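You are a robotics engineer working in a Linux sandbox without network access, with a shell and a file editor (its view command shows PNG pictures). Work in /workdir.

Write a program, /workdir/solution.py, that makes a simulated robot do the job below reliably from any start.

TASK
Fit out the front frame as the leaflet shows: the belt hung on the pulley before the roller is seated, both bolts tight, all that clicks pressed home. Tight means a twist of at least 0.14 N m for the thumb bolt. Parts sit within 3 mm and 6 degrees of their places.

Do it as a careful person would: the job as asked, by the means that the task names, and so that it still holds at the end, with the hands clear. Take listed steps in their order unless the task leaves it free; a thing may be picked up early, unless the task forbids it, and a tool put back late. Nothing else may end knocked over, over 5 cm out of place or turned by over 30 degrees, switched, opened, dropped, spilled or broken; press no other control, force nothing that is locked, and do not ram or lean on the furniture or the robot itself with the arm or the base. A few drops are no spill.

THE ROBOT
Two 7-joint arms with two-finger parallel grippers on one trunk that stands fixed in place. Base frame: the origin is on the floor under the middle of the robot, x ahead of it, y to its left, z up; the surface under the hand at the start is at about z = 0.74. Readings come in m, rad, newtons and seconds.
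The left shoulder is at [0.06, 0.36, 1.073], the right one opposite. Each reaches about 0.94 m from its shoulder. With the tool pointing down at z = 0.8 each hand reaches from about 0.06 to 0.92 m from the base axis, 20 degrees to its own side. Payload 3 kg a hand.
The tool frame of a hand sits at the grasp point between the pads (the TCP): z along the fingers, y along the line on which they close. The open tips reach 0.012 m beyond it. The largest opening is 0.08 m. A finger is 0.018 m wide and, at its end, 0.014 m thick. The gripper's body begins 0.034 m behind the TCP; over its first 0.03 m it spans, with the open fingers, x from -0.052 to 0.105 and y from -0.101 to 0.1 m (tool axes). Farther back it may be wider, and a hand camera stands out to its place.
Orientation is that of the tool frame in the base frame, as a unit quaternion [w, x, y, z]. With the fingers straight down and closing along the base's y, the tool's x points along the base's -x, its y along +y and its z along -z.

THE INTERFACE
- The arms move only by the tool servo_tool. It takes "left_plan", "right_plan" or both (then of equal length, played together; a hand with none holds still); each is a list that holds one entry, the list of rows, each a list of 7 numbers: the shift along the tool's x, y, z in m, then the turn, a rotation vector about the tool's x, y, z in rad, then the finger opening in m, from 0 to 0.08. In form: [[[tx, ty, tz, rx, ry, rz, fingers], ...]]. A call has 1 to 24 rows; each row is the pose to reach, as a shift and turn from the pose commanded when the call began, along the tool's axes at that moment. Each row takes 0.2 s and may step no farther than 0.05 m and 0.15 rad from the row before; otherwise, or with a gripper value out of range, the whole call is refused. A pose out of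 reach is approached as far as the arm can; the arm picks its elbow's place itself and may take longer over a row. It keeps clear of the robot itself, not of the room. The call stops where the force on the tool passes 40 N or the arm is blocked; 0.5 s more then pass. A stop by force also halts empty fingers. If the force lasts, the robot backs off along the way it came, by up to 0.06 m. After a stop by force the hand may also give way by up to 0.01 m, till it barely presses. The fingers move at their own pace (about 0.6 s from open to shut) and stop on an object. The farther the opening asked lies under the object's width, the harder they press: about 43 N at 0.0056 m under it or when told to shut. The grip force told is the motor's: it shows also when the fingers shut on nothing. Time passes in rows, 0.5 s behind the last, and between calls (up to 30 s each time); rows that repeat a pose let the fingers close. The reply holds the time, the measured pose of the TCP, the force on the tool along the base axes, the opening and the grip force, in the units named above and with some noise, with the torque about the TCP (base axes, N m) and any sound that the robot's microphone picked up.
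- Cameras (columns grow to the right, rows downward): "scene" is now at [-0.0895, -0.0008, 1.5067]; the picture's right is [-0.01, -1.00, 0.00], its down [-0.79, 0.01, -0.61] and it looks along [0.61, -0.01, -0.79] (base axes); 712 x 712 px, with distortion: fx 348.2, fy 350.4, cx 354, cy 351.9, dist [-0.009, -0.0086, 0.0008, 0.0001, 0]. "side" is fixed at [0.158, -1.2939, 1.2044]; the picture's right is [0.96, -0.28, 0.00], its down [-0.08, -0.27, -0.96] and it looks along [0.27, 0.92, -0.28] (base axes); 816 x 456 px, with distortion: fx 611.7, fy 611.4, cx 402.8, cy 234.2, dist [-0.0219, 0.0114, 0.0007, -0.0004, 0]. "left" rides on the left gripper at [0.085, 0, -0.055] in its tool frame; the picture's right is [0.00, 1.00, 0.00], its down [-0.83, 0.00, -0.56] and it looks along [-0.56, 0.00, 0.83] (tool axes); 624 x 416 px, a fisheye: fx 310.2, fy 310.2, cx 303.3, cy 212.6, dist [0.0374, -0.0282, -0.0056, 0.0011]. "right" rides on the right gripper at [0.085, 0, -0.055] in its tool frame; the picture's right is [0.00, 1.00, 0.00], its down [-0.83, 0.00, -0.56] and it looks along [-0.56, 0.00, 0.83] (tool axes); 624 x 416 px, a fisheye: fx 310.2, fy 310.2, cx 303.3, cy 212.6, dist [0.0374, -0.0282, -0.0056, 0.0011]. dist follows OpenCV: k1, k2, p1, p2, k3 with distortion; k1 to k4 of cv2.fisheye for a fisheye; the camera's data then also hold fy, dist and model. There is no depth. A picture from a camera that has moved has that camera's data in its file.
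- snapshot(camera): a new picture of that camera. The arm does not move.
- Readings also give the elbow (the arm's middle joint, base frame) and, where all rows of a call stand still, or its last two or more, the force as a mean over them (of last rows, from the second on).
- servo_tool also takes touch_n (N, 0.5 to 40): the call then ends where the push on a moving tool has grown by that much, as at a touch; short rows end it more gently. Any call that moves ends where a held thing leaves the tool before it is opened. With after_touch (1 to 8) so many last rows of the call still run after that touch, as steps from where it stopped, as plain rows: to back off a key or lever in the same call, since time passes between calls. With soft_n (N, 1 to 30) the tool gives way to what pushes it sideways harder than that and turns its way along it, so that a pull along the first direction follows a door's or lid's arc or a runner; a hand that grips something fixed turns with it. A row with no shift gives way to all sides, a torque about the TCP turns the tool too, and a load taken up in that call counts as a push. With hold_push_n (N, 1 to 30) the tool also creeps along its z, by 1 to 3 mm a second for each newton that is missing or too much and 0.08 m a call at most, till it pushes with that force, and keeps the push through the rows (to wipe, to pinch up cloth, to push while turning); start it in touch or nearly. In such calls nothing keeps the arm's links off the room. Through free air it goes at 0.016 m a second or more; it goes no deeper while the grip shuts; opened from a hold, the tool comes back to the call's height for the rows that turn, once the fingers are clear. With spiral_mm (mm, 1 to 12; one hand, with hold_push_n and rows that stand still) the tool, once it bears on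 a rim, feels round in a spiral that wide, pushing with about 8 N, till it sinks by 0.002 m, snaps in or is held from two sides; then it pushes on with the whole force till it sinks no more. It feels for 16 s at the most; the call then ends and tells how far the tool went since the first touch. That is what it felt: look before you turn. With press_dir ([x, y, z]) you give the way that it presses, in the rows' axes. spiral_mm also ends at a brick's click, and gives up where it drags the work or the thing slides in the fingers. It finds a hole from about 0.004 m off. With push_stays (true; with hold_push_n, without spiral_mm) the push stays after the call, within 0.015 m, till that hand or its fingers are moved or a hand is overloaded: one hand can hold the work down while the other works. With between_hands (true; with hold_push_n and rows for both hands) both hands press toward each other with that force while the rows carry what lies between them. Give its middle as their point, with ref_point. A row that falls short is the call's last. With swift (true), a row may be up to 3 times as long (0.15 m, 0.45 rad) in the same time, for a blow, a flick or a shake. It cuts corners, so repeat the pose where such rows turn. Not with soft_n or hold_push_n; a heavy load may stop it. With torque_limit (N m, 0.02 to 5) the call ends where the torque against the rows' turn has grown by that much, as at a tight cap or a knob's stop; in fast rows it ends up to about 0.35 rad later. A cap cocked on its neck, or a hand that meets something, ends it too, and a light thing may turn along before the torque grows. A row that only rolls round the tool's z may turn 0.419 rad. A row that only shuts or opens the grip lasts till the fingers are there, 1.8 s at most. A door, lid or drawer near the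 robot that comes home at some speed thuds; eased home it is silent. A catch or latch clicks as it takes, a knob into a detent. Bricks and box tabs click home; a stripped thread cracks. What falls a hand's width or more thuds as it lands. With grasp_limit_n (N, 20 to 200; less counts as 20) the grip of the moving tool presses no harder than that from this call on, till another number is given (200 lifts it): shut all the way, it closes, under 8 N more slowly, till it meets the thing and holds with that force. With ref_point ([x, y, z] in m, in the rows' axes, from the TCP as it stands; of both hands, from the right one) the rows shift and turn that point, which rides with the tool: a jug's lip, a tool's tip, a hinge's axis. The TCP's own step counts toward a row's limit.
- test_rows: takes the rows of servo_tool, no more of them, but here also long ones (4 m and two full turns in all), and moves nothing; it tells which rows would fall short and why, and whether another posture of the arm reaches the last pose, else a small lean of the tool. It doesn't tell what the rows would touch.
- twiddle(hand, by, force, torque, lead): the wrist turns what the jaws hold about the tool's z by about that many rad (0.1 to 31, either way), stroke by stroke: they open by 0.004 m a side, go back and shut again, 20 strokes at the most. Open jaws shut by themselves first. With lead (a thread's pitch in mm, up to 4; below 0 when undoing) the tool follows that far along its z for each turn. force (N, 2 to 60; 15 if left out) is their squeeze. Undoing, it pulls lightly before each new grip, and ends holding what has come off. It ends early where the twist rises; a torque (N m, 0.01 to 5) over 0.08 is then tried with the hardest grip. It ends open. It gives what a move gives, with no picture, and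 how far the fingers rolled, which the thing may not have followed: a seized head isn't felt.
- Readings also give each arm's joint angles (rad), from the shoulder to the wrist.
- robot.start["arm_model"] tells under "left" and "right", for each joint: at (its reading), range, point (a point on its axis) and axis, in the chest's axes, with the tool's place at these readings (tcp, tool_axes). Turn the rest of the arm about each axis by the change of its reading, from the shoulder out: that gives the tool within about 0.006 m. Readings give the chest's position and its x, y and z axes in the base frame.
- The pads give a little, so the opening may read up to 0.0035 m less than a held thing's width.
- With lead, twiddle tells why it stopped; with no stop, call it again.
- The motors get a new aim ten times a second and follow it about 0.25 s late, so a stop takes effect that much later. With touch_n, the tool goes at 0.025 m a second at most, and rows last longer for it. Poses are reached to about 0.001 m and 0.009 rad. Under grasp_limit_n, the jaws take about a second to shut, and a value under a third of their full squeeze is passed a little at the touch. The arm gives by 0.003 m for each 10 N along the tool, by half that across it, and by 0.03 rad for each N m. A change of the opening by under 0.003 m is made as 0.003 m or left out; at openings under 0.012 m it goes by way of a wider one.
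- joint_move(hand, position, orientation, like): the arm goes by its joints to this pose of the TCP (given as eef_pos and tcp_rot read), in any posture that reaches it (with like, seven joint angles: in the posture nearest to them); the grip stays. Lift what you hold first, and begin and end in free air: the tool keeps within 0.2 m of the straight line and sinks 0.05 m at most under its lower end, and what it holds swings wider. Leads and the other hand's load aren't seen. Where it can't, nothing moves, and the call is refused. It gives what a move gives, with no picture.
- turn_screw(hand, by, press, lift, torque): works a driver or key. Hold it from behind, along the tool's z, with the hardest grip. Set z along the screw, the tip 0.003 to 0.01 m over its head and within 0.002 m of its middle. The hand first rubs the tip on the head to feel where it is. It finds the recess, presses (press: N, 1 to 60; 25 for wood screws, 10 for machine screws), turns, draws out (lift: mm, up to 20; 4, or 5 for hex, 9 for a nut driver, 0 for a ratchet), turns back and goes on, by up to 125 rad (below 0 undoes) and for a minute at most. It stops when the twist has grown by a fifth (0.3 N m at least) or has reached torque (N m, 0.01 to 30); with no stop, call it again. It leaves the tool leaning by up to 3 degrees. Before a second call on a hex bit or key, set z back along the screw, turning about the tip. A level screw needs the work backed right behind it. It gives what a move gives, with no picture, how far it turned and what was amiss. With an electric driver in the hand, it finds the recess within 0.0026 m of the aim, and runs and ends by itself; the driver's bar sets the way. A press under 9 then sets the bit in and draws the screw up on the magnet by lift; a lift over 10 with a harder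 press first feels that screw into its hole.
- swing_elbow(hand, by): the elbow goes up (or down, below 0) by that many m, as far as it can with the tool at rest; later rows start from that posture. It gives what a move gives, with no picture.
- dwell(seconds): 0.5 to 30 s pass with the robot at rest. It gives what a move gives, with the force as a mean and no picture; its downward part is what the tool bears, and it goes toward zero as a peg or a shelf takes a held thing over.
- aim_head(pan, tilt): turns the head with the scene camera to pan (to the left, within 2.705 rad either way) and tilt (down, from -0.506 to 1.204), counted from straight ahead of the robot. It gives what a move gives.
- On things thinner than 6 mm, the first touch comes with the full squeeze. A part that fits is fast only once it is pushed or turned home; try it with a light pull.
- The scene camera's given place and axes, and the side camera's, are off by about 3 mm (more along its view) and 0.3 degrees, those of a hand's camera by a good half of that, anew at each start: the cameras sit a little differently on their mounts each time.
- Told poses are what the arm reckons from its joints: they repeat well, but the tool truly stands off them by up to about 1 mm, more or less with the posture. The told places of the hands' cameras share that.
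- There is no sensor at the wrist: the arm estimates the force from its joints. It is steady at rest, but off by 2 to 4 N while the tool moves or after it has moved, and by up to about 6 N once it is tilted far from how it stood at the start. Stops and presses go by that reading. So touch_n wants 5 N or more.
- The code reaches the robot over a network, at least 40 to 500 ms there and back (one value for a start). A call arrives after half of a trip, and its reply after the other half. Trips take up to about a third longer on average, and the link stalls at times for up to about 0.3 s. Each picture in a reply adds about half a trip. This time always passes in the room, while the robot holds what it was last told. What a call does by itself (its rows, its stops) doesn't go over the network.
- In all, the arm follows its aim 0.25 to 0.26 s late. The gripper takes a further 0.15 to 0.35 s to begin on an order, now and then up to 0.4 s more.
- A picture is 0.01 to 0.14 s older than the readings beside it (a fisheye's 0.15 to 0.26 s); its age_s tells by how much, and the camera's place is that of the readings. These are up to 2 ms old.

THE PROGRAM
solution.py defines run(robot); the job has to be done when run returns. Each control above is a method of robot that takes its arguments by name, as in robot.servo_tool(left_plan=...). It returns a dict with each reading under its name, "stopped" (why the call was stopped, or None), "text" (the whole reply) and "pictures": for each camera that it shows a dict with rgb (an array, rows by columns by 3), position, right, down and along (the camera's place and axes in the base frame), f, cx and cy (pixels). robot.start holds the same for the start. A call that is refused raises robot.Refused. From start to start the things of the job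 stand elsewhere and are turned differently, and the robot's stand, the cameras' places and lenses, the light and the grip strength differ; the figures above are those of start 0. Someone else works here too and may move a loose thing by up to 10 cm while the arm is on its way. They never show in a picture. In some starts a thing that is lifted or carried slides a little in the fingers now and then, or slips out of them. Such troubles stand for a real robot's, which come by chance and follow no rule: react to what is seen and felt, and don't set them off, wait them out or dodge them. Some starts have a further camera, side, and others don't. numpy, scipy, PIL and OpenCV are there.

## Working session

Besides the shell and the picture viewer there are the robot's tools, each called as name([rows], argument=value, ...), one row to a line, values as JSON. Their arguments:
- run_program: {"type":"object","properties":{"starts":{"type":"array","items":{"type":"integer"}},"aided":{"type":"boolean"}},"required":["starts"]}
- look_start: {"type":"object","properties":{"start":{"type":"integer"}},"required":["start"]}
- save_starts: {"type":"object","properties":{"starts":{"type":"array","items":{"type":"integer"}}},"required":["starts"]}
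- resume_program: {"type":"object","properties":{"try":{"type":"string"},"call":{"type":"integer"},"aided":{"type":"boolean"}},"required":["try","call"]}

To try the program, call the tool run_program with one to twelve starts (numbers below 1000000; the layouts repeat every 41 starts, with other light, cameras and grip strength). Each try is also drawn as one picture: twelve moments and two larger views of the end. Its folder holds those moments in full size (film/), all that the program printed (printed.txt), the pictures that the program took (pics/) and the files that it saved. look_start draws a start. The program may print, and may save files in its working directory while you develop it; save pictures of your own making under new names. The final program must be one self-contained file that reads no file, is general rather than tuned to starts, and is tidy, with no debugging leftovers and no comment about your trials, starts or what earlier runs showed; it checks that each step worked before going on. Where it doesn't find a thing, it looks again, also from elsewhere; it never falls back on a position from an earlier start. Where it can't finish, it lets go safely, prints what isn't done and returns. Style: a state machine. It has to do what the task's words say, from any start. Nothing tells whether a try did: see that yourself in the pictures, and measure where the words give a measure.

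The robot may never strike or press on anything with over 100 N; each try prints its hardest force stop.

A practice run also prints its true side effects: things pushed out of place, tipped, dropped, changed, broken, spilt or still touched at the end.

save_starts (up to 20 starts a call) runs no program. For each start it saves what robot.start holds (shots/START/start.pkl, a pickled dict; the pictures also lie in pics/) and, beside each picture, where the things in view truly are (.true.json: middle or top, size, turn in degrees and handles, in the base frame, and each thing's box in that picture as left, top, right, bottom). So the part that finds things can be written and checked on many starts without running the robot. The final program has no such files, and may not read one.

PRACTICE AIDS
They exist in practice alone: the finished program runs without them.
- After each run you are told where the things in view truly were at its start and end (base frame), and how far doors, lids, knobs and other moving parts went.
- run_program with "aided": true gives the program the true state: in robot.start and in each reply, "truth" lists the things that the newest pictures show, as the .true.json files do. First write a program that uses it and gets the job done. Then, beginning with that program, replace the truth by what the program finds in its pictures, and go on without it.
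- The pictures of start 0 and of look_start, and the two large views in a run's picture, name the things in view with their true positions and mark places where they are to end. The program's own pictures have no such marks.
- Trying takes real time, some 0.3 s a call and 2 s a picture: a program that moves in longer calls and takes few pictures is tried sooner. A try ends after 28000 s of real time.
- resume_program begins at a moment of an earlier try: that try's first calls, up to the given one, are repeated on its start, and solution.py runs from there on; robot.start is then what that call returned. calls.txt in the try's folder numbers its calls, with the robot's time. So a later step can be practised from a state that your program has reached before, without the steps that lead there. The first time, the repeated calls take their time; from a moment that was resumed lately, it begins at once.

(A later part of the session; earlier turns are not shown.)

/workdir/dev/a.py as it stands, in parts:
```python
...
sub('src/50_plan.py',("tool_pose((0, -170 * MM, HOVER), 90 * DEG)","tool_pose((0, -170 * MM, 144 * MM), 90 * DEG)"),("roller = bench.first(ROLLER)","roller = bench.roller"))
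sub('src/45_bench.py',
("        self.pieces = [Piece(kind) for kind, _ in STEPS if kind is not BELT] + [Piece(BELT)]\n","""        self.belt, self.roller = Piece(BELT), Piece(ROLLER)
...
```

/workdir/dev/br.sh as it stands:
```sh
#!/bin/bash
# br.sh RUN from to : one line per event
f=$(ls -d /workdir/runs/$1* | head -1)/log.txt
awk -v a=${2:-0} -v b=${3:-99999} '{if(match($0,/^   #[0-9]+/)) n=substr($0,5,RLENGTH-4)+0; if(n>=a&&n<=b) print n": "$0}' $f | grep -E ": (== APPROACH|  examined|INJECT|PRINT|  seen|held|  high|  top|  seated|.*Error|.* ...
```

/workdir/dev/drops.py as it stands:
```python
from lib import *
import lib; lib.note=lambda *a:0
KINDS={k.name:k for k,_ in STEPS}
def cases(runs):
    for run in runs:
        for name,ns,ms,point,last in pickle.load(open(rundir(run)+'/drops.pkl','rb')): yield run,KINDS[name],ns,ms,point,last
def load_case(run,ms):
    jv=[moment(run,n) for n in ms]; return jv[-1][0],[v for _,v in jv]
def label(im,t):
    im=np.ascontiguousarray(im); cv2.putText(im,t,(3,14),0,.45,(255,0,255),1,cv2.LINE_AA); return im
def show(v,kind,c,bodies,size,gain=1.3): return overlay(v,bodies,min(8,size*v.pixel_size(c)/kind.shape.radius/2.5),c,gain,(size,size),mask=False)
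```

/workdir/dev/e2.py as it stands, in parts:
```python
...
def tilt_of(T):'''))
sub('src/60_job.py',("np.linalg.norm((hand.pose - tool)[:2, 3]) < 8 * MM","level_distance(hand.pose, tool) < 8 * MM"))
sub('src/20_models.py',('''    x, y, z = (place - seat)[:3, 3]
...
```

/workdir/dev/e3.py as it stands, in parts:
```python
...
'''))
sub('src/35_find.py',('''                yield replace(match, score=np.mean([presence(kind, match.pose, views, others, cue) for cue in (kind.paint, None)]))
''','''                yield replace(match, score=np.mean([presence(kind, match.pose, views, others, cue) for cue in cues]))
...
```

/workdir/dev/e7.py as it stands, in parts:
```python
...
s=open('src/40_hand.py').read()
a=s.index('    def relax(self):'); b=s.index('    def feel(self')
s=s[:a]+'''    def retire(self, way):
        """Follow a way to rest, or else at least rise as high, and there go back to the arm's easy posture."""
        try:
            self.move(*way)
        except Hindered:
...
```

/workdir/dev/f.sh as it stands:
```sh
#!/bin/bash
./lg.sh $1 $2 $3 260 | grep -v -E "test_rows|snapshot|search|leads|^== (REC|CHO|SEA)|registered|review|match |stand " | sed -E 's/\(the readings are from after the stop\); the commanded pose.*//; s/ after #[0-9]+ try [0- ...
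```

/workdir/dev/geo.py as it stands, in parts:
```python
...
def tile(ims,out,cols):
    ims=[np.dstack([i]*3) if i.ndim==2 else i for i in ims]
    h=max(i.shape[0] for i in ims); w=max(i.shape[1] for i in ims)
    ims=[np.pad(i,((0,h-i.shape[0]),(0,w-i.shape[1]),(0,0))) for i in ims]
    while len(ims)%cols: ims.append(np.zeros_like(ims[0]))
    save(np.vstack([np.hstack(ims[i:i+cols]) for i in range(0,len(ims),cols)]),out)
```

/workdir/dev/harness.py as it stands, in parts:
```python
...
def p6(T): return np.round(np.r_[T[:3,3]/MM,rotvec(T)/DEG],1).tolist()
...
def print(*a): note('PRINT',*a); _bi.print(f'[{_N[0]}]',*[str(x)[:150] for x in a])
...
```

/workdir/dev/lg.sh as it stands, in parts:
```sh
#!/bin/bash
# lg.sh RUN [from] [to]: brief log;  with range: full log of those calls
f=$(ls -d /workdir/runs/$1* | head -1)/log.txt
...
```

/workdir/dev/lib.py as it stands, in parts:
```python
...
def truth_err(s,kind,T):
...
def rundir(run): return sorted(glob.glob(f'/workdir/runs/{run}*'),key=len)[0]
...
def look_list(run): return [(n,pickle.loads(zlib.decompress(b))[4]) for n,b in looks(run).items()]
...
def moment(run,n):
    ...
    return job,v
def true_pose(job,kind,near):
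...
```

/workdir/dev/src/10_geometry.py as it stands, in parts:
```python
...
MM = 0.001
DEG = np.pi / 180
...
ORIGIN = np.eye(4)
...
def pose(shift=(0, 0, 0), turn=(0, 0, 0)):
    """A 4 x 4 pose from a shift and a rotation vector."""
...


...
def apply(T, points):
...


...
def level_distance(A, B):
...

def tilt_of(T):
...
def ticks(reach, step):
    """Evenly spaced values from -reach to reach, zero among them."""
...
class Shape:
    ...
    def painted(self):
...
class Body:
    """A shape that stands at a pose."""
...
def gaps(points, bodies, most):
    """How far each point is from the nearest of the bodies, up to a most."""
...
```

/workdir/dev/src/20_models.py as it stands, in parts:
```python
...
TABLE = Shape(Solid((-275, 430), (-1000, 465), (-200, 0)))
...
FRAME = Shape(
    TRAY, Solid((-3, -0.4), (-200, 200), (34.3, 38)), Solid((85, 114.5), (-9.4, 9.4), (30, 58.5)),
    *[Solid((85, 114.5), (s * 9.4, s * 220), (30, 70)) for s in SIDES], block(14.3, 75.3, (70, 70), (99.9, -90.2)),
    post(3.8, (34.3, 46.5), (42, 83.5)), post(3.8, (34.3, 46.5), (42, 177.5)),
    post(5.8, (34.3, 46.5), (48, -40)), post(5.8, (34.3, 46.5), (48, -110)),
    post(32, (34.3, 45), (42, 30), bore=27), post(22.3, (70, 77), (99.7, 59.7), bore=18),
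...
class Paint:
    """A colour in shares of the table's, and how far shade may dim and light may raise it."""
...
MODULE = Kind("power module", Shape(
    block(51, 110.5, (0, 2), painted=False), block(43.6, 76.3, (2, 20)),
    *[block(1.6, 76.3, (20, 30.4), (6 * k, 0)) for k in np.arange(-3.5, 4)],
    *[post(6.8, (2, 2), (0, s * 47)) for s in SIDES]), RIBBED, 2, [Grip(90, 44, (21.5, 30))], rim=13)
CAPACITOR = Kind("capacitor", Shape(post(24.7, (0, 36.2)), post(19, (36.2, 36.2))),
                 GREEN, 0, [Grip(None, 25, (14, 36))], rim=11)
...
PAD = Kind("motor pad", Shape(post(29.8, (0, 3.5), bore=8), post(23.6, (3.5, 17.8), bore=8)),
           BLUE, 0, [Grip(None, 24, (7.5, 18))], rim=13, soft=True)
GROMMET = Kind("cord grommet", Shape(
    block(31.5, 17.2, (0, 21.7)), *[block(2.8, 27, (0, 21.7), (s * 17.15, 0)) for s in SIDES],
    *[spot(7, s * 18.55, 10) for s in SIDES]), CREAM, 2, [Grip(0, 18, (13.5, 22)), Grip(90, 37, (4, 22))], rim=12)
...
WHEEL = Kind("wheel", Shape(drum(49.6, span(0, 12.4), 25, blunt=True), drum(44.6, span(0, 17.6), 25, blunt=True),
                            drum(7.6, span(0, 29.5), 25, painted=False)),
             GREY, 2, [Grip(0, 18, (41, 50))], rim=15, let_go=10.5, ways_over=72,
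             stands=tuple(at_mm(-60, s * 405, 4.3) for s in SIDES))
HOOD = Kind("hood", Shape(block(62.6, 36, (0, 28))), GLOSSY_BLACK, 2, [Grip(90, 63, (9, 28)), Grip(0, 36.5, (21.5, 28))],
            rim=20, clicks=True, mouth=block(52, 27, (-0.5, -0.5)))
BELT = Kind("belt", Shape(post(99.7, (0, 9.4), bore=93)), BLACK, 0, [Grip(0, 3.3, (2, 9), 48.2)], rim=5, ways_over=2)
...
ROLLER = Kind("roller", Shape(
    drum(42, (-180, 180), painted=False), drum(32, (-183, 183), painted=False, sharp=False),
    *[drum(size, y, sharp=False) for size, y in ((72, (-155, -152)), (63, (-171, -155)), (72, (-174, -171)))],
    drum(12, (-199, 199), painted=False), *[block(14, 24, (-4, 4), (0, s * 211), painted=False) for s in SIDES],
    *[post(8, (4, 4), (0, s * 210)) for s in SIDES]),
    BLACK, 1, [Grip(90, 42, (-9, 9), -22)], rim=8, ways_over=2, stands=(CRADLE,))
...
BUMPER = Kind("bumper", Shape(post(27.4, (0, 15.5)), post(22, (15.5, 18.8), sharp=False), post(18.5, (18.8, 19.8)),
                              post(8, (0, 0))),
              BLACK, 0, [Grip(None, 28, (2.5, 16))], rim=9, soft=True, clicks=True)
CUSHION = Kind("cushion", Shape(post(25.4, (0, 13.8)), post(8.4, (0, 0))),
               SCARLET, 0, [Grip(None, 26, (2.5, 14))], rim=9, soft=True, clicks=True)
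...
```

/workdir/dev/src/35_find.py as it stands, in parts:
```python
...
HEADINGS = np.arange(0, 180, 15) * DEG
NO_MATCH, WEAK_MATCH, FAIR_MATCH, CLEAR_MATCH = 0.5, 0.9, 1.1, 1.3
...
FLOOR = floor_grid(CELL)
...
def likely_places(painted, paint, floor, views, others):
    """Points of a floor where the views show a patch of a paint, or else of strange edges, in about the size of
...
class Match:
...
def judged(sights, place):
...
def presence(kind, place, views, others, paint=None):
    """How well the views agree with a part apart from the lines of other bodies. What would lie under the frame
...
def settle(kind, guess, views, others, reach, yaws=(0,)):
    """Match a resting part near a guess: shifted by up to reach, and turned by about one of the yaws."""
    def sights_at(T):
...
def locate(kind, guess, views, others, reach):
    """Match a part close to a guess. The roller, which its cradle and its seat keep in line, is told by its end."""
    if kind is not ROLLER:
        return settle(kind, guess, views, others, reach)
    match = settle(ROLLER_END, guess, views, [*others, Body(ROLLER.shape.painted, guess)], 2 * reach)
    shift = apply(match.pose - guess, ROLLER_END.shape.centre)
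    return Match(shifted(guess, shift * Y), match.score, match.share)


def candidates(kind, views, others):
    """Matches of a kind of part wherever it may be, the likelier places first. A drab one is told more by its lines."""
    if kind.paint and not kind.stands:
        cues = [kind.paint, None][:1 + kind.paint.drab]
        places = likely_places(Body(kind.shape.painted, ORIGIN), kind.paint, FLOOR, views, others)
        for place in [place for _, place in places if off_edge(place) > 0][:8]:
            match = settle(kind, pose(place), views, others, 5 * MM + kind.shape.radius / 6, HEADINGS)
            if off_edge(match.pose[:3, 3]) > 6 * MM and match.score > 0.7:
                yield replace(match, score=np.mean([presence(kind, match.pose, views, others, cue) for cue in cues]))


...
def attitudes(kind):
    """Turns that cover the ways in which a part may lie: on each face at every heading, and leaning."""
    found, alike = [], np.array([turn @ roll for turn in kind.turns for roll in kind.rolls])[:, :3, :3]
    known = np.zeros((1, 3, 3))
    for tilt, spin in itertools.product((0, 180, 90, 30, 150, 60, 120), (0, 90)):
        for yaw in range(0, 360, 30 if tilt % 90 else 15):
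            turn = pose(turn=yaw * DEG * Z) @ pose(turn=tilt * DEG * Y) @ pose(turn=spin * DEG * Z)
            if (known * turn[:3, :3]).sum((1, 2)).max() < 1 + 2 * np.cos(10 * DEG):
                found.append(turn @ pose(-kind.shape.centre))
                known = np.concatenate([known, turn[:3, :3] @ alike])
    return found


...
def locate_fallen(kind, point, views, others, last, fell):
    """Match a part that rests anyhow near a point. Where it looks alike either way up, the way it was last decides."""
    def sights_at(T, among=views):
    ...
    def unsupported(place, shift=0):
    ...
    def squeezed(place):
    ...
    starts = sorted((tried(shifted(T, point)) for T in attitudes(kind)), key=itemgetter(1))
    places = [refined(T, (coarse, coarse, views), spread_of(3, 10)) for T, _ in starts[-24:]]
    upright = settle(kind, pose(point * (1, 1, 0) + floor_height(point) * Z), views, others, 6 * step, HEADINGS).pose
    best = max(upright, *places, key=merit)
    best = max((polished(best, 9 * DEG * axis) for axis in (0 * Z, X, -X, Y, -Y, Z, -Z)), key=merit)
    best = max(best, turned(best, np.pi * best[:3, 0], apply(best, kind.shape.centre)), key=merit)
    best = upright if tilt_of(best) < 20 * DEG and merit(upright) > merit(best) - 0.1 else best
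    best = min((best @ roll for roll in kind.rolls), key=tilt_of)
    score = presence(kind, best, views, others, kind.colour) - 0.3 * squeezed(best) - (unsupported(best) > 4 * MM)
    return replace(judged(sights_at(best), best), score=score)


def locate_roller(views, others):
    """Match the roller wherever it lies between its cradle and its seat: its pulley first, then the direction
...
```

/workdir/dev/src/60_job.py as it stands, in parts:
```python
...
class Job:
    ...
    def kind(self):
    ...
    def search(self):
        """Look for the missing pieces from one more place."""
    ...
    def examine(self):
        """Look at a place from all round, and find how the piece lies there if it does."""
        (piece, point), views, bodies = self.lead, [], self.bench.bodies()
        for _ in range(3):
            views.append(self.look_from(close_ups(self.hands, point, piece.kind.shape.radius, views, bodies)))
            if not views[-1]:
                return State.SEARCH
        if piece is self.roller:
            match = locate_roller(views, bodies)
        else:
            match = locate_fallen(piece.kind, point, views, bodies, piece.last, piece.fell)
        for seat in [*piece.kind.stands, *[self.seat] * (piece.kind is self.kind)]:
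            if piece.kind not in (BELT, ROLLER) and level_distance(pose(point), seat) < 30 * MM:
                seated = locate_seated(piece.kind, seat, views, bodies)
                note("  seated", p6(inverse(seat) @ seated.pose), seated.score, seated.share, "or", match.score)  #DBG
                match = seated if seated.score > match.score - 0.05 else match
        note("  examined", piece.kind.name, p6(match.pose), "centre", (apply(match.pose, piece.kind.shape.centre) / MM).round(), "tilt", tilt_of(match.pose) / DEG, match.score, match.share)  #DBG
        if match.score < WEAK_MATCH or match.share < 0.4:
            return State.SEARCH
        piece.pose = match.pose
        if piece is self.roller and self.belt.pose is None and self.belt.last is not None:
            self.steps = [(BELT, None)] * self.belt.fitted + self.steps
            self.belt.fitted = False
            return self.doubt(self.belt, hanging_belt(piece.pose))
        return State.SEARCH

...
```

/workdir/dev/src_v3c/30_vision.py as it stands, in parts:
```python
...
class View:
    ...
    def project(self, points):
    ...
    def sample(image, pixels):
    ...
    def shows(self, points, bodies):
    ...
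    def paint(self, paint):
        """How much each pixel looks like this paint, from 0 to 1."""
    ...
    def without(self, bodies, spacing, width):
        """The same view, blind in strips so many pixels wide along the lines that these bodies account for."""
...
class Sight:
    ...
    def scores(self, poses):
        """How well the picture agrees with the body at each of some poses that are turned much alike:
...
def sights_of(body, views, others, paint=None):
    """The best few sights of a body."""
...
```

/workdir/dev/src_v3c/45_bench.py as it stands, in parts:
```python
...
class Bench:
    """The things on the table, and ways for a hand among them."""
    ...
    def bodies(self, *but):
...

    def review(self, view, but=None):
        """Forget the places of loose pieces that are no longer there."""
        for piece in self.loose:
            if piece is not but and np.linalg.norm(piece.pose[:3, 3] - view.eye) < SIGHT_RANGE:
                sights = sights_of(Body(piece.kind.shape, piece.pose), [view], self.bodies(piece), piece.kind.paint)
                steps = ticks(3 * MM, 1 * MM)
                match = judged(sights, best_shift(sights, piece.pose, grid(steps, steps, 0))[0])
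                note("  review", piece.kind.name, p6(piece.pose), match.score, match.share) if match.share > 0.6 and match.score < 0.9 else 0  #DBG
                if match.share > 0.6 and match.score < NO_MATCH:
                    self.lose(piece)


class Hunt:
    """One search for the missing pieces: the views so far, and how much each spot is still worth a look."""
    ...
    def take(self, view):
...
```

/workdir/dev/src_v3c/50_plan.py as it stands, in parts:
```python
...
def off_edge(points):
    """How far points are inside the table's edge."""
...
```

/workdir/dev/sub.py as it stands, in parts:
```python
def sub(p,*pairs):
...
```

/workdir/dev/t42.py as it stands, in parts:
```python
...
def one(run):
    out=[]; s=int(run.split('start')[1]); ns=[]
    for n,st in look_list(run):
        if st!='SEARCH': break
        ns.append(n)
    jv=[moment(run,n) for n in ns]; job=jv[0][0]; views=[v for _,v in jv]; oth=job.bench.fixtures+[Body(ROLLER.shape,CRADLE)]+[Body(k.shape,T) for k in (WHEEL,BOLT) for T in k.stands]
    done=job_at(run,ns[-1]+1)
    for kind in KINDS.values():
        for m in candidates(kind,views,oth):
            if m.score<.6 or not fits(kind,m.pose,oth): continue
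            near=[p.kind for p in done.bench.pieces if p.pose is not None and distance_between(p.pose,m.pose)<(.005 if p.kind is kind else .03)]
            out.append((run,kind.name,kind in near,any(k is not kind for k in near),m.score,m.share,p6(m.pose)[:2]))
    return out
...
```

View /tmp/a.png

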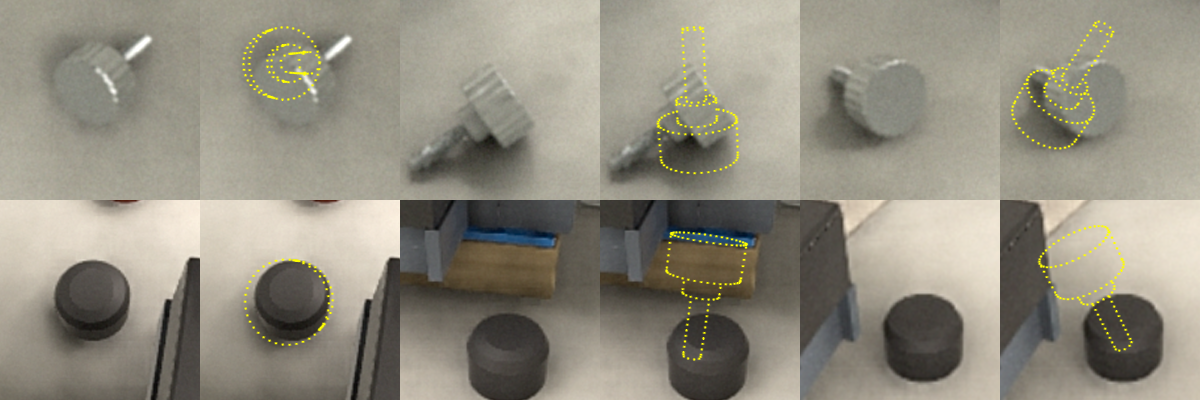

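```bash
cd /workdir/dev; cat > e4.py <<'E'
from sub import sub
sub('src/35_find.py',("found.append(turn @ pose(-kind.shape.centre))","found.append(turn @ pose(-kind.shape.painted.centre))"))
E
python e4.py; python build.py GO_ON=1; cat > t45.py <<'E'
from drops import *
from multiprocessing import Pool
PALE=Paint((1,1,1),0.5,3)
def exam_cases(pats,names):
    for run in sorted(os.path.basename(d) for p in pats for d in glob.glob(f'/workdir/runs/{p}*')):
        n=0; L=[]; tr=[]
        for l in open(rundir(run)+'/log.txt'):
            if l.startswith('   #'):
                n=int(l.split()[0][1:])
                if 'snapshot' in l: L.append(n)
            if l.startswith('  examined') and any(k in l for k in names): yield run,tuple(L[-3:]),float(l.split()[-2])
def one(c):
    run,ns,old=c; job,vs=load_case(run,ns); B=job.bench.bodies(); p,pt=job.lead; kind=p.kind
    f=locate_fallen(kind,pt,vs,B,p.last,p.fell); t=true_pose(job,kind,f.pose); cen=apply(f.pose,kind.shape.centre)
    P=apply(f.pose,.7*kind.shape.painted.skin+.3*kind.shape.painted.centre); pale=[v.sample(v.paint(PALE),v.project(P[v.shows(P,B)])).mean() for v in vs]
    S=sights_of(Body(kind.shape,f.pose),[v.without(B,MM,5) for v in vs],B)
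    return f'{run[1:3]}/{run[9:]}#{ns[-1]} old {old:.2f} new {f.score:.2f} {[round(float(s.scores(f.pose[None])[0]),1) for s in S]} pale {np.round(pale,2)} at {(cen/MM).round()} tilt {tilt_of(f.pose)/DEG:.0f}'+(f' TRUE off {np.linalg.norm(t[0]-cen)/MM:.0f} tilt {t[2]}' if t and np.linalg.norm(t[0]-pt)<.05 else '')
if __name__=='__main__':
    with Pool(2) as p:
        for r in p.imap(one,list(exam_cases(sys.argv[1].split(','),sys.argv[2].split(',')))): print(r,flush=True)
E
OMP_NUM_THREADS=1 timeout 570 python t45.py 036 bolt 2>&1 | grep -v Warn
```

```text
2540 lines
36/29#823 old 1.30 new 1.32 [1.3, 1.4, 1.3] pale [0.56 0.6  0.72] at [ -13. -254.   20.] tilt 179
36/29#847 old 1.40 new 1.40 [1.3, 1.3, 1.6] pale [0.7  0.91 0.85] at [ 178. -410.    9.] tilt 72
36/29#870 old 1.70 new 1.69 [1.7, 1.8, 1.5] pale [0.92 0.86 0.94] at [  24. -406.   23.] tilt 2
36/29#937 old 0.31 new 0.31 [0.2, 0.1, 0.7] pale [0.48 0.   0.63] at [ 27. 415.  23.] tilt 50
36/29#953 old 1.42 new 1.44 [1.5, 1.4, 1.4] pale [0.93 0.8  0.76] at [ -4. 456.  19.] tilt 179 TRUE off 1 tilt 180
36/29#976 old 0.55 new 1.26 [1.3, 1.5, 0.9] pale [0.88 0.73 0.92] at [238. 383.   9.] tilt 70 TRUE off 0 tilt 70
36/29#989 old 1.28 new 1.28 [1.3, 1.2, 1.3] pale [0.95 0.97 0.91] at [238. 383.   9.] tilt 70 TRUE off 1 tilt 70
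36/29#1011 old 1.72 new 1.72 [2.0, 0.9, 2.0] pale [0.97 0.51 0.92] at [ 24. 405.  23.] tilt 0 TRUE off 1 tilt 0
36/30#587 old 0.12 new 0.03 [-0.0, 0.0, 0.2] pale [0.74 0.99 0.  ] at [  12. -410.   26.] tilt 68
36/30#603 old 1.29 new 1.29 [1.0, 1.4, 1.5] pale [0.92 0.85 0.74] at [  62. -349.   20.] tilt 179
36/30#625 old 1.45 new 1.48 [1.4, 1.4, 1.7] pale [0.88 0.81 0.83] at [ 219. -417.   19.] tilt 180
36/30#647 old 1.28 new 1.26 [1.2, 1.3, 1.3] pale [0.77 0.94 0.87] at [ 214. -423.    9.] tilt 69
36/30#669 old 1.60 new 1.61 [1.7, 1.6, 1.5] pale [0.97 0.9  0.95] at [  24. -405.   23.] tilt 3
36/30#741 old 0.27 new 0.20 [0.1, 0.1, 0.5] pale [0.   0.02 0.97] at [ 19. 407.  39.] tilt 21
36/30#757 old 1.32 new 1.32 [1.6, 1.1, 1.2] pale [0.91 0.84 0.48] at [ 78. 404.  20.] tilt 179 TRUE off 1 tilt 180
36/30#785 old 0.98 new 1.11 [0.8, 1.4, 1.2] pale [0.95 0.78 0.88] at [-200. -323.    9.] tilt 70 TRUE off 0 tilt 70
36/30#809 old 1.57 new 1.61 [1.6, 1.8, 1.5] pale [0.98 0.89 0.98] at [  24. -406.   23.] tilt 2 TRUE off 0 tilt 0
36/36#798 old 1.21 new 1.22 [1.1, 1.3, 1.2] pale [0.7  0.92 0.96] at [  82. -363.   13.] tilt 91
36/36#821 old 1.38 new 1.38 [1.3, 1.3, 1.5] pale [0.77 0.98 0.78] at [ 165. -422.   12.] tilt 89
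36/36#843 old 1.74 new 1.67 [1.7, 1.4, 1.8] pale [0.63 0.96 0.97] at [  25. -405.   23.] tilt 1
36/36#919 old 1.08 new 1.08 [1.1, 1.2, 1.0] pale [0.73 0.89 0.92] at [ 92. 396.  12.] tilt 91 TRUE off 1 tilt 90
36/36#941 old 0.39 new 1.00 [1.0, 0.8, 1.2] pale [0.86 0.97 0.93] at [325. 341.   9.] tilt 68 TRUE off 1 tilt 70
36/36#963 old 0.40 new 0.40 [0.7, 0.3, 0.2] pale [0.92 0.75 0.55] at [136. 140.  22.] tilt 148
36/36#978 old 0.47 new 0.46 [0.8, 0.3, 0.2] pale [0.98 0.99 0.99] at [-209. -445.   10.] tilt 88
36/36#993 old 0.55 new 0.46 [1.0, 0.2, 0.2] pale [0.01 0.98 0.46] at [128. -84.  18.] tilt 47
36/36#1008 old 0.11 new 0.30 [0.2, 0.8, -0.2] pale [0.61 0.   0.44] at [-275.   63.   11.] tilt 91
36/36#1026 old 0.41 new 0.39 [0.1, 0.6, 0.5] pale [0.63 0.11 0.13] at [ 356. -453.    7.] tilt 73
36/36#1039 old 1.09 new 1.36 [2.1, 0.2, 0.4] pale [0.01 0.14 0.78] at [  96. -259.   20.] tilt 9
36/36#1063 old 1.29 new 1.33 [2.2, 0.1, 0.1] pale [0.01 0.   0.91] at [  95. -259.   20.] tilt 9
36/36#1081 old 0.79 new 0.83 [0.3, 0.2, 2.3] pale [1.   0.98 0.  ] at [  85. -279.   24.] tilt 31
36/36#1105 old 1.23 new 1.06 [1.9, 0.0, -0.2] pale [0.02 0.   0.92] at [  95. -262.   20.] tilt 0
36/36#1122 old 0.86 new 0.88 [0.3, 0.3, 2.4] pale [1.   0.99 0.01] at [  84. -279.   24.] tilt 28
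36/36#1141 old 1.09 new 1.29 [2.2, 0.2, -0.0] pale [0.01 0.   0.92] at [  96. -258.   20.] tilt 10
36/36#1165 old 1.04 new 1.18 [2.1, 0.1, -0.1] pale [0.01 0.   0.92] at [  96. -258.   20.] tilt 10
36/36#1189 old 1.29 new 0.83 [-0.2, 1.8, 0.3] pale [0.01 0.01 0.97] at [  92. -257.   25.] tilt 7
36/36#1206 old 0.85 new 0.85 [0.0, -0.2, 2.3] pale [0.06 0.57 0.92] at [  94. -260.   20.] tilt 0
```

```bash
cd /workdir/dev; cat > t46.py <<'E'
from drops import *
from multiprocessing import Pool
import re
def exam_cases(pats):
    for run in sorted(os.path.basename(d) for p in pats for d in glob.glob(f'/workdir/runs/{p}*')):
        L=[]
        for l in open(rundir(run)+'/log.txt'):
            if l.startswith('   #') and 'snapshot' in l: L.append(int(l.split()[0][1:]))
            if l.startswith('  examined') and 'roller' not in l:
                p=np.array(eval(re.search(r'\[.*?\]',l).group())); yield run,tuple(L[-3:]),float(l.split()[-2]),pose(p[:3]*MM,p[3:]*DEG)
def one(c):
    run,ns,old,T=c
    try: job,vs=load_case(run,ns)
    except Exception: return
    B=job.bench.bodies(); p,pt=job.lead; kind=p.kind
    if kind is BELT and old>1.3: return
    t=true_pose(job,kind,T); cen=apply(T,kind.shape.centre)
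    S=[s for s in sights_of(Body(kind.shape,T),vs,B) if s.share>.2]
    sc=[presence(kind,T,[s.view],B,kind.colour) for s in S]
    return run[1:3]+'/'+run[9:],ns[-1],kind.name.split()[-1],old,round(float(np.median(sc or 0)),2),np.round(sc,1).tolist(),[round(float(s.share),1) for s in S],round(np.linalg.norm(t[0]-cen)/MM) if t else None,(cen/MM).round().astype(int).tolist()
with Pool(2) as p: R=[r for r in p.map(one,list(exam_cases(['029','031','032','035','036'])),4) if r]
pickle.dump(R,open('/tmp/t46.pkl','wb')); print(len(R))
for r in sorted(R,key=lambda r:(r[2],r[4])):
    if .6<r[4]<1.1 or .7<r[3]<1.0 or abs(r[3]-r[4])>.45 and max(r[3],r[4])>.8: print(*r)
E
OMP_NUM_THREADS=1 timeout 570 python t46.py 2>&1 | grep -v Warn | sed 's/, /,/g'
```

```text
312
35/29 412 belt 0.85 0.81 [0.9,0.8,0.8] [0.6,0.7,0.4] 3 [-209,-159,65]
35/29 449 belt 0.47 1.14 [1.6,1.1,1.1] [1.0,0.4,0.4] 1 [-207,-154,64]
35/29 468 belt 0.42 1.55 [1.2,1.6,1.5] [0.7,0.7,0.6] 2 [-208,-156,63]
36/36 1165 bolt 1.04 -0.01 [1.8,-0.0,-0.2] [1.0,0.8,0.7] 647 [95,-262,20]
36/36 1206 bolt 0.85 0.04 [0.0,-0.2,2.3] [0.8,0.8,1.0] 646 [94,-260,20]
36/36 1141 bolt 1.09 0.13 [1.9,0.1,-0.3] [1.0,0.8,0.7] 646 [95,-262,20]
36/36 1039 bolt 1.09 0.2 [1.8,0.2,0.1] [1.0,0.8,0.4] 646 [95,-261,20]
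36/36 1122 bolt 0.86 0.3 [2.4,0.3,0.3] [1.0,1.0,0.8] 666 [84,-279,24]
36/36 1081 bolt 0.79 0.4 [2.1,0.3,0.4] [1.0,0.9,0.9] 666 [84,-279,23]
36/36 993 bolt 0.55 0.64 [0.7,0.6,0.1] [1.0,1.0,1.0] 480 [145,-103,26]
35/30 829 bolt -0.42 0.65 [0.7,0.9,0.2] [1.0,1.0,1.0] 341 [147,-476,21]
36/36 1063 bolt 1.29 0.66 [2.0,0.7,0.1] [1.0,1.0,0.8] 650 [93,-264,29]
35/31 1134 bolt 0.74 0.68 [1.0,0.7,0.3] [1.0,1.0,1.0] 673 [-272,426,20]
36/36 1105 bolt 1.23 0.69 [2.0,0.7,0.1] [1.0,1.0,0.8] 650 [93,-264,29]
35/31 911 bolt 0.52 0.7 [0.9,0.7,-0.1] [1.0,1.0,1.0] 419 [259,-474,13]
35/31 502 bolt 0.7 0.72 [0.7,0.7,0.7] [0.7,0.9,0.6] 540 [132,-124,20]
35/31 795 bolt 0.54 0.78 [0.8,0.1,0.8] [1.0,1.0,1.0] 318 [-210,-484,18]
35/30 873 bolt -0.32 0.87 [0.9,0.9,0.2] [1.0,1.0,1.0] 342 [148,-476,20]
35/30 746 bolt -0.38 0.89 [0.9,0.9,0.0] [1.0,1.0,1.0] 364 [183,-475,18]
36/36 1189 bolt 1.29 0.93 [2.2,0.9,-0.0] [1.0,1.0,0.8] 650 [95,-266,28]
35/31 489 bolt -0.64 0.94 [0.9,1.0,0.2] [0.9,0.7,0.9] 909 [-154,-486,3]
35/31 522 bolt 0.71 0.95 [0.9,1.0,-0.0] [1.0,1.0,1.0] 917 [-252,-469,16]
35/31 722 bolt -0.05 0.95 [1.0,0.9,0.9] [1.0,1.0,1.0] 329 [-237,-478,8]
35/31 893 bolt 0.76 0.95 [0.9,1.0,0.2] [1.0,1.0,1.0] 329 [-251,-471,18]
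36/30 785 bolt 0.98 0.98 [0.9,1.0,1.0] [1.0,1.0,1.0] 1 [-200,-323,9]
35/31 861 bolt 0.99 0.99 [1.0,1.0,1.0] [0.9,0.9,0.9] 327 [-231,-482,14]
32/25 67 capacitor 1.15 1.03 [0.8,1.8,1.0] [1.0,0.9,1.0] 3 [-123,398,18]
36/37 45 grommet 0.59 0.8 [0.1,0.8,0.9] [1.0,1.0,1.0] 770 [242,-457,15]
36/29 80 grommet 0.52 0.82 [-0.0,0.8,0.9] [1.0,1.0,1.0] 112 [-245,102,23]
36/37 57 grommet 0.89 0.87 [0.9,0.1,1.4] [0.8,0.8,0.9] 168 [-193,359,27]
35/37 698 hood 0.9 0.46 [0.6,0.4,0.5] [0.6,0.6,0.6] 191 [112,165,14]
29/19 352 hood 1.16 0.47 [0.5,0.3,0.5] [1.0,0.6,0.3] 249 [12,42,26]
29/19 338 hood 0.97 0.48 [-0.0,0.6,0.5] [0.6,0.5,0.6] 243 [29,54,28]
35/37 517 hood 0.91 0.51 [0.4,0.6] [0.6,0.5] 194 [114,162,14]
35/37 624 hood 0.96 0.52 [0.5,0.5] [0.6,0.5] 193 [112,161,14]
35/37 764 hood 0.94 0.56 [0.5,0.6] [0.6,0.5] 194 [113,161,14]
35/37 438 hood 0.96 0.59 [0.4,0.7,0.6] [0.6,0.6,0.6] 191 [113,165,14]
35/37 569 hood 0.99 0.6 [0.5,0.6,0.6] [0.6,0.6,0.6] 191 [113,164,14]
36/37 219 pad 1.02 0.8 [1.2,0.8,0.8] [1.0,1.0,1.0] 7 [204,302,15]
36/36 368 wheel 0.76 0.03 [0.0,0.0,-0.0] [0.5,0.4,0.8] 199 [39,241,45]
36/29 629 wheel 1.04 0.83 [1.5,0.8,0.6] [1.0,1.0,1.0] 12 [-7,292,26]
36/30 319 wheel 2.0 1.5 [1.5,2.2,1.2] [0.4,0.5,0.7] 2 [41,241,46]
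36/29 461 wheel 0.52 1.75 [1.7,1.7,2.0] [0.7,0.9,0.9] 0 [-4,289,15]
```

```bash
cd /workdir/dev; ./br.sh 036_start29 440 680 190; ./br.sh 036_start29 0 107 150; grep -E "grommet" ../runs/036_start29/log.txt | grep -v "search\|TRUE" | head -12 | cut -c1-120
```

```text
442: INJECTED DROP wheel [-3.3,345,57.8,-4.2,-11.5,-0.2]
443: PRINT wheel,carry: dropped on purpose
461: examined wheel [ -4. 289. 15.] tilt 70.68 0.52 0.93
474: examined wheel [-94. 248. 21.] tilt 57.07 0.49 0.99
493: examined cord grommet [-185. 195. 11.] tilt 0.00 1.56 1.00
510: examined wheel [-163. 381. 30.] tilt 41.29 0.18 1.00
523: examined wheel [ 95. -143. 93.] tilt 25.72 0.27 1.00
536: examined wheel [ 40. -114. 37.] tilt 2.14 -0.24 0.68
549: examined wheel [-183. -457. 25.] tilt 0.01 0.44 1.00
564: examined wheel [129. -81. 27.] tilt 41.33 0.22 1.00
567: > wheel try 4 | right cost 1.14 [-59.8,-404.4,4.3] hold [0,0,53,0,0,0] open 30.00 way 2  seen [-0.4,-0.7,0,0,0,-0.6] 1.03 1.00;
574: INJECTED DROP wheel [29.9,-314.5,71.8,2.6,-10.1,0]
575: PRINT wheel,carry: dropped on purpose
598: examined wheel [ 36. -319. 17.] tilt 62.50 1.91 1.00
614: examined cord grommet [-185. 195. 11.] tilt 0.00 1.47 1.00
629: examined wheel [ -7. 292. 26.] tilt 63.04 1.04 1.00
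630: > wheel try 7 | left cost 3.85 [13,302.4,15.1] hold [0,2.5,26.7,-42.9,42.9,82.4] open 61.58 way 2 aside seen [-5.3,-1.3,2.7,0.1,6.2,3.2] 0.97 1.00; held 0.20 [0,0,-0.2] 0.69 [2,-5,0] 1.
651: examined wheel [-60. 396. 30.] tilt 3.25 2.14 1.00
652: > wheel try 8 | left cost 0.57 [-58.7,394.8,4.8] hold [0,0,53,0,0,0] open 30.00 way 2  seen [-0.1,-0.3,0,0,0,-0.3] 1.62 1.00; held 1.68 [-0.4,-0.2,-0.2] 1.72 [1,-1.8,0] 1.78 [3.2,-1.8,-
670: > wheel try 1 | right cost 0.87 [55.5,-308.9,5.8] hold [0,2.5,26.7,-42.9,42.9,82.4] open 61.58 way 2 aside seen [-0.9,0.1,-0.2,0,2.1,1.1] 1.53 1.00; held 1.41 [-0.1,0,-0.2] 1.43 [-0.1,0


31: examined cord grommet [ 126. -123. 25.] tilt 80.54 0.48 0.89
46: examined cord grommet [-173. -192. 23.] tilt 61.46 0.39 1.00
64: examined cord grommet [-197. -128. 16.] tilt 85.17 0.31 0.84
80: examined cord grommet [-245. 102. 23.] tilt 70.71 0.52 1.00
97: examined cord grommet [-184. 195. 11.] tilt 0.00 1.64 1.00
98: > motor pad try 1 | right cost 0.80 [95.8,-305.8,-0.1] hold [0,0,19.5,0,0,0] open 36.00 way 2  seen [0,-0.2,0.1,0,0,0] 1.63 1.00;
106: INJECTED DROP motor pad [71.4,-111.3,99.8,19.8,-8.7,164.3]
107: PRINT motor pad,carry: dropped on purpose

  examined cord grommet [126.6, -112.3, 23.2, 62.7, 62.2, -74.7] centre [ 126. -123.   25.] tilt 80.54 0.48 0.89
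  examined cord grommet [-163.4, -191.7, 17.6, 90.3, 2.3, -151.8] centre [-173. -192.   23.] tilt 61.46 0.39 1.00
  examined cord grommet [-207.4, -129.0, 14.8, 58.7, 71.7, 70.2] centre [-197. -128.   16.] tilt 85.17 0.31 0.84
  examined cord grommet [-235.2, 101.6, 19.6, -101.5, -4.9, 143.1] centre [-245.  102.   23.] tilt 70.71 0.52 1.00
  examined cord grommet [-184.4, 194.6, -0.1, -0.0, -0.0, 110.8] centre [-184.  195.   11.] tilt 0.00 1.64 1.00
  review cord grommet [-184.4, 194.6, -0.1, -0.0, -0.0, 110.8] 0.46 0.77
  examined cord grommet [-184.5, 194.7, -0.2, -0.0, -0.0, 111.0] centre [-184.  195.   11.] tilt 0.00 1.52 1.00
  review cord grommet [-184.5, 194.7, -0.2, -0.0, -0.0, 111.0] 0.44 0.77
  match cord grommet [204.5, 74.0, -0.0, 0.0, -0.0, 25.2] 0.90 0.14 True
  match cord grommet [213.3, 3.7, -0.0, -0.0, -0.0, -0.9] 0.84 0.34 True
  match cord grommet [204.5, 74.0, -0.0, 0.0, -0.0, 25.2] 0.90 0.14 True
  match cord grommet [213.3, 3.7, -0.0, -0.0, -0.0, -0.9] 0.84 0.34 True
```

```bash
cd /workdir/dev; cat > t44.py <<'E'
from drops import *
from t45 import exam_cases
ims=[]
for run,ns,old in exam_cases(['036_start29'],['wheel']):
    if ns[-1] not in (461,629): continue
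    job,vs=load_case(run,ns); B=job.bench.bodies(); p,pt=job.lead
    f=locate_fallen(WHEEL,pt,vs,B,p.last,p.fell); print('fallen',p6(f.pose),f.score,f.share,[(b.shape is FRAME,b.shape is TABLE,round(gaps(apply(f.pose,WHEEL.shape.rims),[b],.008).min()/MM,1)) for b in B if gaps(apply(f.pose,WHEEL.shape.rims),[b],.008).min()<.004])
    for v in vs: ims+= [show(v,WHEEL,np.array(pt),[],200), show(v,WHEEL,np.array(pt),[Body(WHEEL.shape,f.pose)]+[b for b in B if b.shape is HOOD.shape],200)]
tile(ims,'/tmp/a.png',6)
E
OMP_NUM_THREADS=1 python t44.py
```

```text
fallen [-11.74 310.9    6.59  69.92  12.    15.71] 0.5230879126064694 0.9322709163346613 [(False, True, np.float64(-0.7)), (False, False, np.float64(-7.3))]
fallen [ 13.01 302.36  15.15  55.91 -35.08 -55.94] 1.0400934917960523 1.0 [(False, False, np.float64(0.0))]
```

View /tmp/a.png

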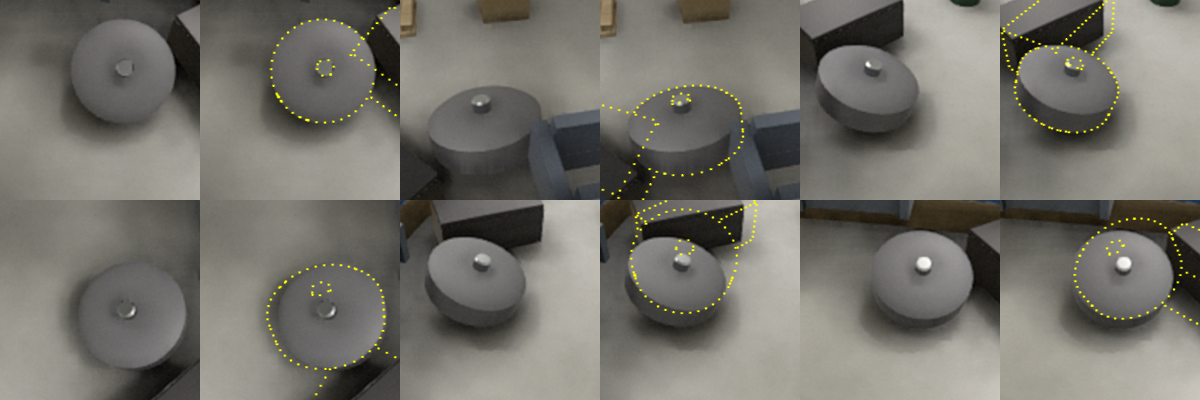

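```bash
cd /workdir/dev; cat > e5.py <<'E'
from sub import sub
sub('src/35_find.py',
('''    """Match a part close to a guess. The roller, which its cradle and its seat keep in line, is told by its end."""
    if kind is not ROLLER:
        return settle(kind, guess, views, others, reach)
''','''    """Match a part close to a guess, or farther off where that is clearly better. The roller, which its cradle and
    its seat keep in line, is told by its end."""
    if kind is not ROLLER:
        near = settle(kind, guess, views, others, reach)
        far = near if near.score > CLEAR_MATCH else settle(kind, guess, views, others, 3 * reach, ticks(30, 15) * DEG)
        return far if far.score > max(near.score + 0.2, FAIR_MATCH) else near
'''),
('''        cues = [kind.paint, None][:1 + kind.paint.drab]
        places = likely_places(Body(kind.shape.painted, ORIGIN), kind.paint, FLOOR, views, others)
        for place in [place for _, place in places if off_edge(place) > 0][:8]:
            match = settle(kind, pose(place), views, others, 5 * MM + kind.shape.radius / 6, HEADINGS)
            if off_edge(match.pose[:3, 3]) > 6 * MM and match.score > 0.7:
                yield replace(match, score=np.mean([presence(kind, match.pose, views, others, cue) for cue in cues]))
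''','''        cues = [kind.colour, None][:1 + kind.paint.drab]
        for paint in dict.fromkeys([kind.paint, kind.colour]):
            places = likely_places(Body(kind.shape.painted, ORIGIN), paint, FLOOR, views, others)
            for place in [place for _, place in places if off_edge(place) > 0][:8]:
                match = settle(kind, pose(place), views, others, 5 * MM + kind.shape.radius / 6, HEADINGS)
                if off_edge(match.pose[:3, 3]) > 6 * MM and match.score > NO_MATCH:
                    yield replace(match, score=np.mean([presence(kind, match.pose, views, others, cue) for cue in cues]))
'''),
('''    score = presence(kind, best, views, others, kind.colour) - 0.3 * squeezed(best) - (unsupported(best) > 4 * MM)
    return replace(judged(sights_at(best), best), score=score)
''','''    singly = [presence(kind, best, [sight.view], others, kind.colour) for sight in sights_at(best) if sight.share > 0.2]
    score = min(presence(kind, best, views, others, kind.colour), np.median(singly or 0) + 0.15)
    return replace(judged(sights_at(best), best), score=score - 0.3 * squeezed(best) - (unsupported(best) > 4 * MM))
'''))
sub('src/45_bench.py',
("[view], self.bodies(piece), piece.kind.paint)","[view], self.bodies(piece), piece.kind.colour)"),
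('''    def review(self''','''    def follow_up(self, views, point):
        """Match again the loose pieces near a point, since what has fallen there may have pushed them."""
        for piece in self.loose:
            if not piece.kind.stands and level_distance(piece.pose, pose(point)) < 50 * MM + piece.kind.shape.radius:
                match = locate(piece.kind, piece.pose, views, self.bodies(piece), 5 * MM)
                if match.score > FAIR_MATCH and match.share > 0.5 and tilt_of(piece.pose) < 20 * DEG:
                    piece.pose = match.pose

    def review(self'''))
sub('src/60_job.py',
('''        if piece is self.roller:
            match = locate_roller(views, bodies)
''','''        self.bench.follow_up(views, point)
        bodies = self.bench.bodies()
        if piece is self.roller:
            match = locate_roller(views, bodies)
'''),
('''        (piece, point), views, bodies = self.lead, [], self.bench.bodies()
''','''        (piece, point), views = self.lead, []
'''),
("piece.kind.shape.radius, views, bodies)))","piece.kind.shape.radius, views, self.bench.bodies())))"))
E
python e5.py; python build.py GO_ON=1; sed -i 's/for kind in KINDS.values():/for kind in GROMMET,MODULE:/' t42.py; sed -i 's/job,vs=load_case(run,ns); B=job.bench.bodies(); p,pt=job.lead/job,vs=load_case(run,ns); p,pt=job.lead; job.bench.follow_up(vs,pt); B=job.bench.bodies()/' t45.py; time OMP_NUM_THREADS=1 timeout 400 python t42.py; OMP_NUM_THREADS=1 timeout 170 python t45.py 036_start29 wheel | cut -c1-200
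```

```text
2555 lines
cord grommet 31 1 true ('24', 1.3, 1.0, [-141, 278]) ('24', 1.3, 1.0, [-141, 278]) ('35', 1.36, 1.0, [-152, 242]) 
     false ('24', 0.66, 1.0, [-216, 194])
power module 38 29 true ('27', 1.14, 1.0, [-190, 370]) ('32', 1.15, 1.0, [-204, 372]) ('24', 1.35, 1.0, [-188, 379]) 
     false ('35', 1.36, 1.0, [-216, 366]) ('23', 1.36, 1.0, [-186, 360]) ('34', 1.3, 1.0, [-187, 361])
36/29#461 old 0.52 new 1.76 [1.6, 2.0, 1.7] pale [0.73 0.79 0.74] at [ -4. 289.  15.] tilt 71 TRUE off 1 tilt 76
36/29#474 old 0.49 new 0.20 [0.1, 0.1, 0.5] pale [0.63 0.87 0.24] at [-94. 248.  23.] tilt 62
36/29#510 old 0.18 new -0.01 [0.0, -0.1, 0.1] pale [0.98 0.92 0.98] at [-173.  350.   25.] tilt 0
36/29#523 old 0.27 new 0.27 [0.5, 0.0, 0.3] pale [0.16 0.14 0.26] at [  95. -143.   93.] tilt 26
36/29#536 old -0.24 new -0.24 [0.2, 0.5, 0.2] pale [0.58 0.   0.14] at [  40. -114.   37.] tilt 2
36/29#549 old 0.44 new 0.44 [0.6, 0.7, -0.1] pale [0.99 0.98 0.79] at [-183. -457.   25.] tilt 0
36/29#564 old 0.22 new 0.22 [0.3, -0.0, 0.6] pale [0.99 0.25 0.87] at [129. -81.  27.] tilt 41
36/29#598 old 1.91 new 1.91 [2.1, 1.9, 1.7] pale [0.86 0.84 0.87] at [  36. -319.   17.] tilt 62 TRUE off 1 tilt 64
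36/29#629 old 1.04 new 1.65 [1.5, 1.8, 1.7] pale [0.61 0.8  0.71] at [ -4. 288.  15.] tilt 72 TRUE off 1 tilt 76
36/29#651 old 2.14 new 2.14 [2.3, 2.1, 1.9] pale [0.8  0.11 0.21] at [-60. 396.  30.] tilt 3 TRUE off 1 tilt 64
36/29#692 old 1.92 new 1.92 [2.1, 2.0, 1.7] pale [0.31 0.91 0.87] at [ -60. -405.   29.] tilt 1 TRUE off 0 tilt 1
real	2m59.752s
user	5m40.428s
sys	0m1.535s
```

```bash
cd /workdir/dev; cat > t47.py <<'E'
from drops import *
from multiprocessing import Pool
def one(run):
    s=int(run.split('start')[1]); ns=[]
    for n,st in look_list(run):
        if st!='SEARCH': break
        ns.append(n)
    jv=[moment(run,n) for n in ns]; views=[v for _,v in jv]; b=Bench(); b.fixtures=jv[0][0].bench.fixtures; t=time.time()
    h=Hunt(b)
    for v in views:
        if not h.over: h.take(v)
    bad=[]
    for p in b.pieces:
        if p.pose is not None and p.kind in (MODULE,GROMMET,HOOD,BUMPER,CUSHION,PAD,CAPACITOR,BELT):
            e=truth_err(s,p.kind,p.pose)
            if np.hypot(*e[:2])>2.5: bad.append((p.kind.name,np.round(e).tolist()))
    return s,len(h.views),len(views),round(time.time()-t),[p.kind.name for p in b.missing],bad
runs=sorted(os.path.basename(d) for p in ('029','031','032','035') for d in glob.glob(f'/workdir/runs/{p}*'))
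with Pool(2) as p:
    for r in p.imap(one,runs): print(*r,flush=True)
E
OMP_NUM_THREADS=1 timeout 575 python t47.py
```

```text
15 6 7 23 [] []
17 6 6 8 [] []
19 6 6 8 [] []
20 6 6 8 [] []
27 6 6 8 [] []
32 6 6 8 [] []
21 5 5 6 [] []
22 6 6 7 [] []
23 6 6 8 [] []
24 6 6 8 [] []
25 6 6 7 [] []
26 8 8 18 ['cord grommet'] []
28 6 6 8 [] []
29 5 8 10 [] [('power module', [-0.0, 3.0, 2.0])]
30 6 6 7 [] []
31 5 5 6 [] []
33 5 8 18 [] []
34 5 5 6 [] []
35 5 8 14 [] []
36 6 6 6 [] []
37 8 8 20 [] []
```

```bash
cd /workdir/dev; ./br.sh 035_start33 120 200 200; ./f.sh 035_start33 136 150 150 | head -20; awk '/^   #13[5-9]|^   #14[0-8]/' ../runs/035_start33/log.txt | grep test_rows | cut -c1-260
```

```text
 held 1.50 [-0.3,0,0.2] 1.54 [-0.3,-0.9,0.5] 1.54 [-0.3,-0.9,0.5]; high -2.87; top 0.26; top -0.74;
136: > sensor try 1 | right cost 7.56 [-67.3,-146.3,0] hold [0.5,0,46.5,0,10,0] open 28.00 way 2  seen [0.1,-0.1,0,0,0,0] 1.84 1.00; held 1.83 [0,-0.1,-0.5] 1.83 [-2,0.8,0.9] 1.84 [4,-3,-4]; high 1.23
148: PRINT breaker: no way to take it
162: examined breaker [-121. -159. 12.] tilt 0.01 1.57 1.00
162: PRINT breaker: no way to take it
178: examined breaker [-121. -159. 12.] tilt 0.01 1.56 1.00
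178: PRINT breaker: no way to take it
193: examined breaker [-121. -159. 12.] tilt 0.01 1.56 1.00
196: > breaker try 13 | right cost 0.21 [-187,0.2,73] hold [0,-22,3,0,0,90] open 54.00 way 2 aside seen [0,0.1,0,0,0,0] 1.66 1.00;

== APPROACH sensor  | right cost 7.56 piece [-67.3,-146.3,-0,0,-0,27.2] hold [0.5,0,46.5,0,10,0] open 28 way 2 
#137 right r18 p=[-66,-146,115.7] F=[0,1,-2] w=79.7 g=0 
seen [0.1,-0.1,0,-0,-0,0] 1.84 1
== GRASP sensor 
#139 right r20 tn8 p=[-66.3,-145.9,46] F=[0,0,-2] w=28 g=0 
#140 right r6 p=[-66.3,-145.9,46.1] F=[0,0,-2] w=15.3 g=28 
== CARRY sensor 
#141 right r6 p=[-66.5,-146.2,71] F=[-1,1,-1] w=15.3 g=28 
#142 right r12 p=[16.9,-165.8,108.6] F=[-2,2,-1] w=15.3 g=28 
held 1.83 [-0,-0.1,-0.5] 1.83 [-2,0.8,0.9] 1.84 [4,-3,-4]
== LOWER sensor 
#144 right r4 p=[16.5,-164.7,102.7] F=[-1,1,-1] w=15.3 g=28 
#145 right r17 tn8 p=[17,-165.1,81.6] F=[-1,0,0] w=15.3 g=28  16: TOUCH
high 1.23
#146 right r23 tn27 p=[17.5,-165.2,79.9] F=[-2,0,0] w=15.3 g=28 heard: snap |  12: TOUCH
== RELEASE sensor 
#147 right r6 p=[17.5,-165,80] F=[0,0,-1] w=23.2 g=0 
#148 right r9 p=[17,-165.5,130.7] F=[0,0,-2] w=23.2 g=0 
== ADVANCE sensor 
PRINT breaker: no way to take it
   #136 test_rows right rows=8 every row is in reach
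```

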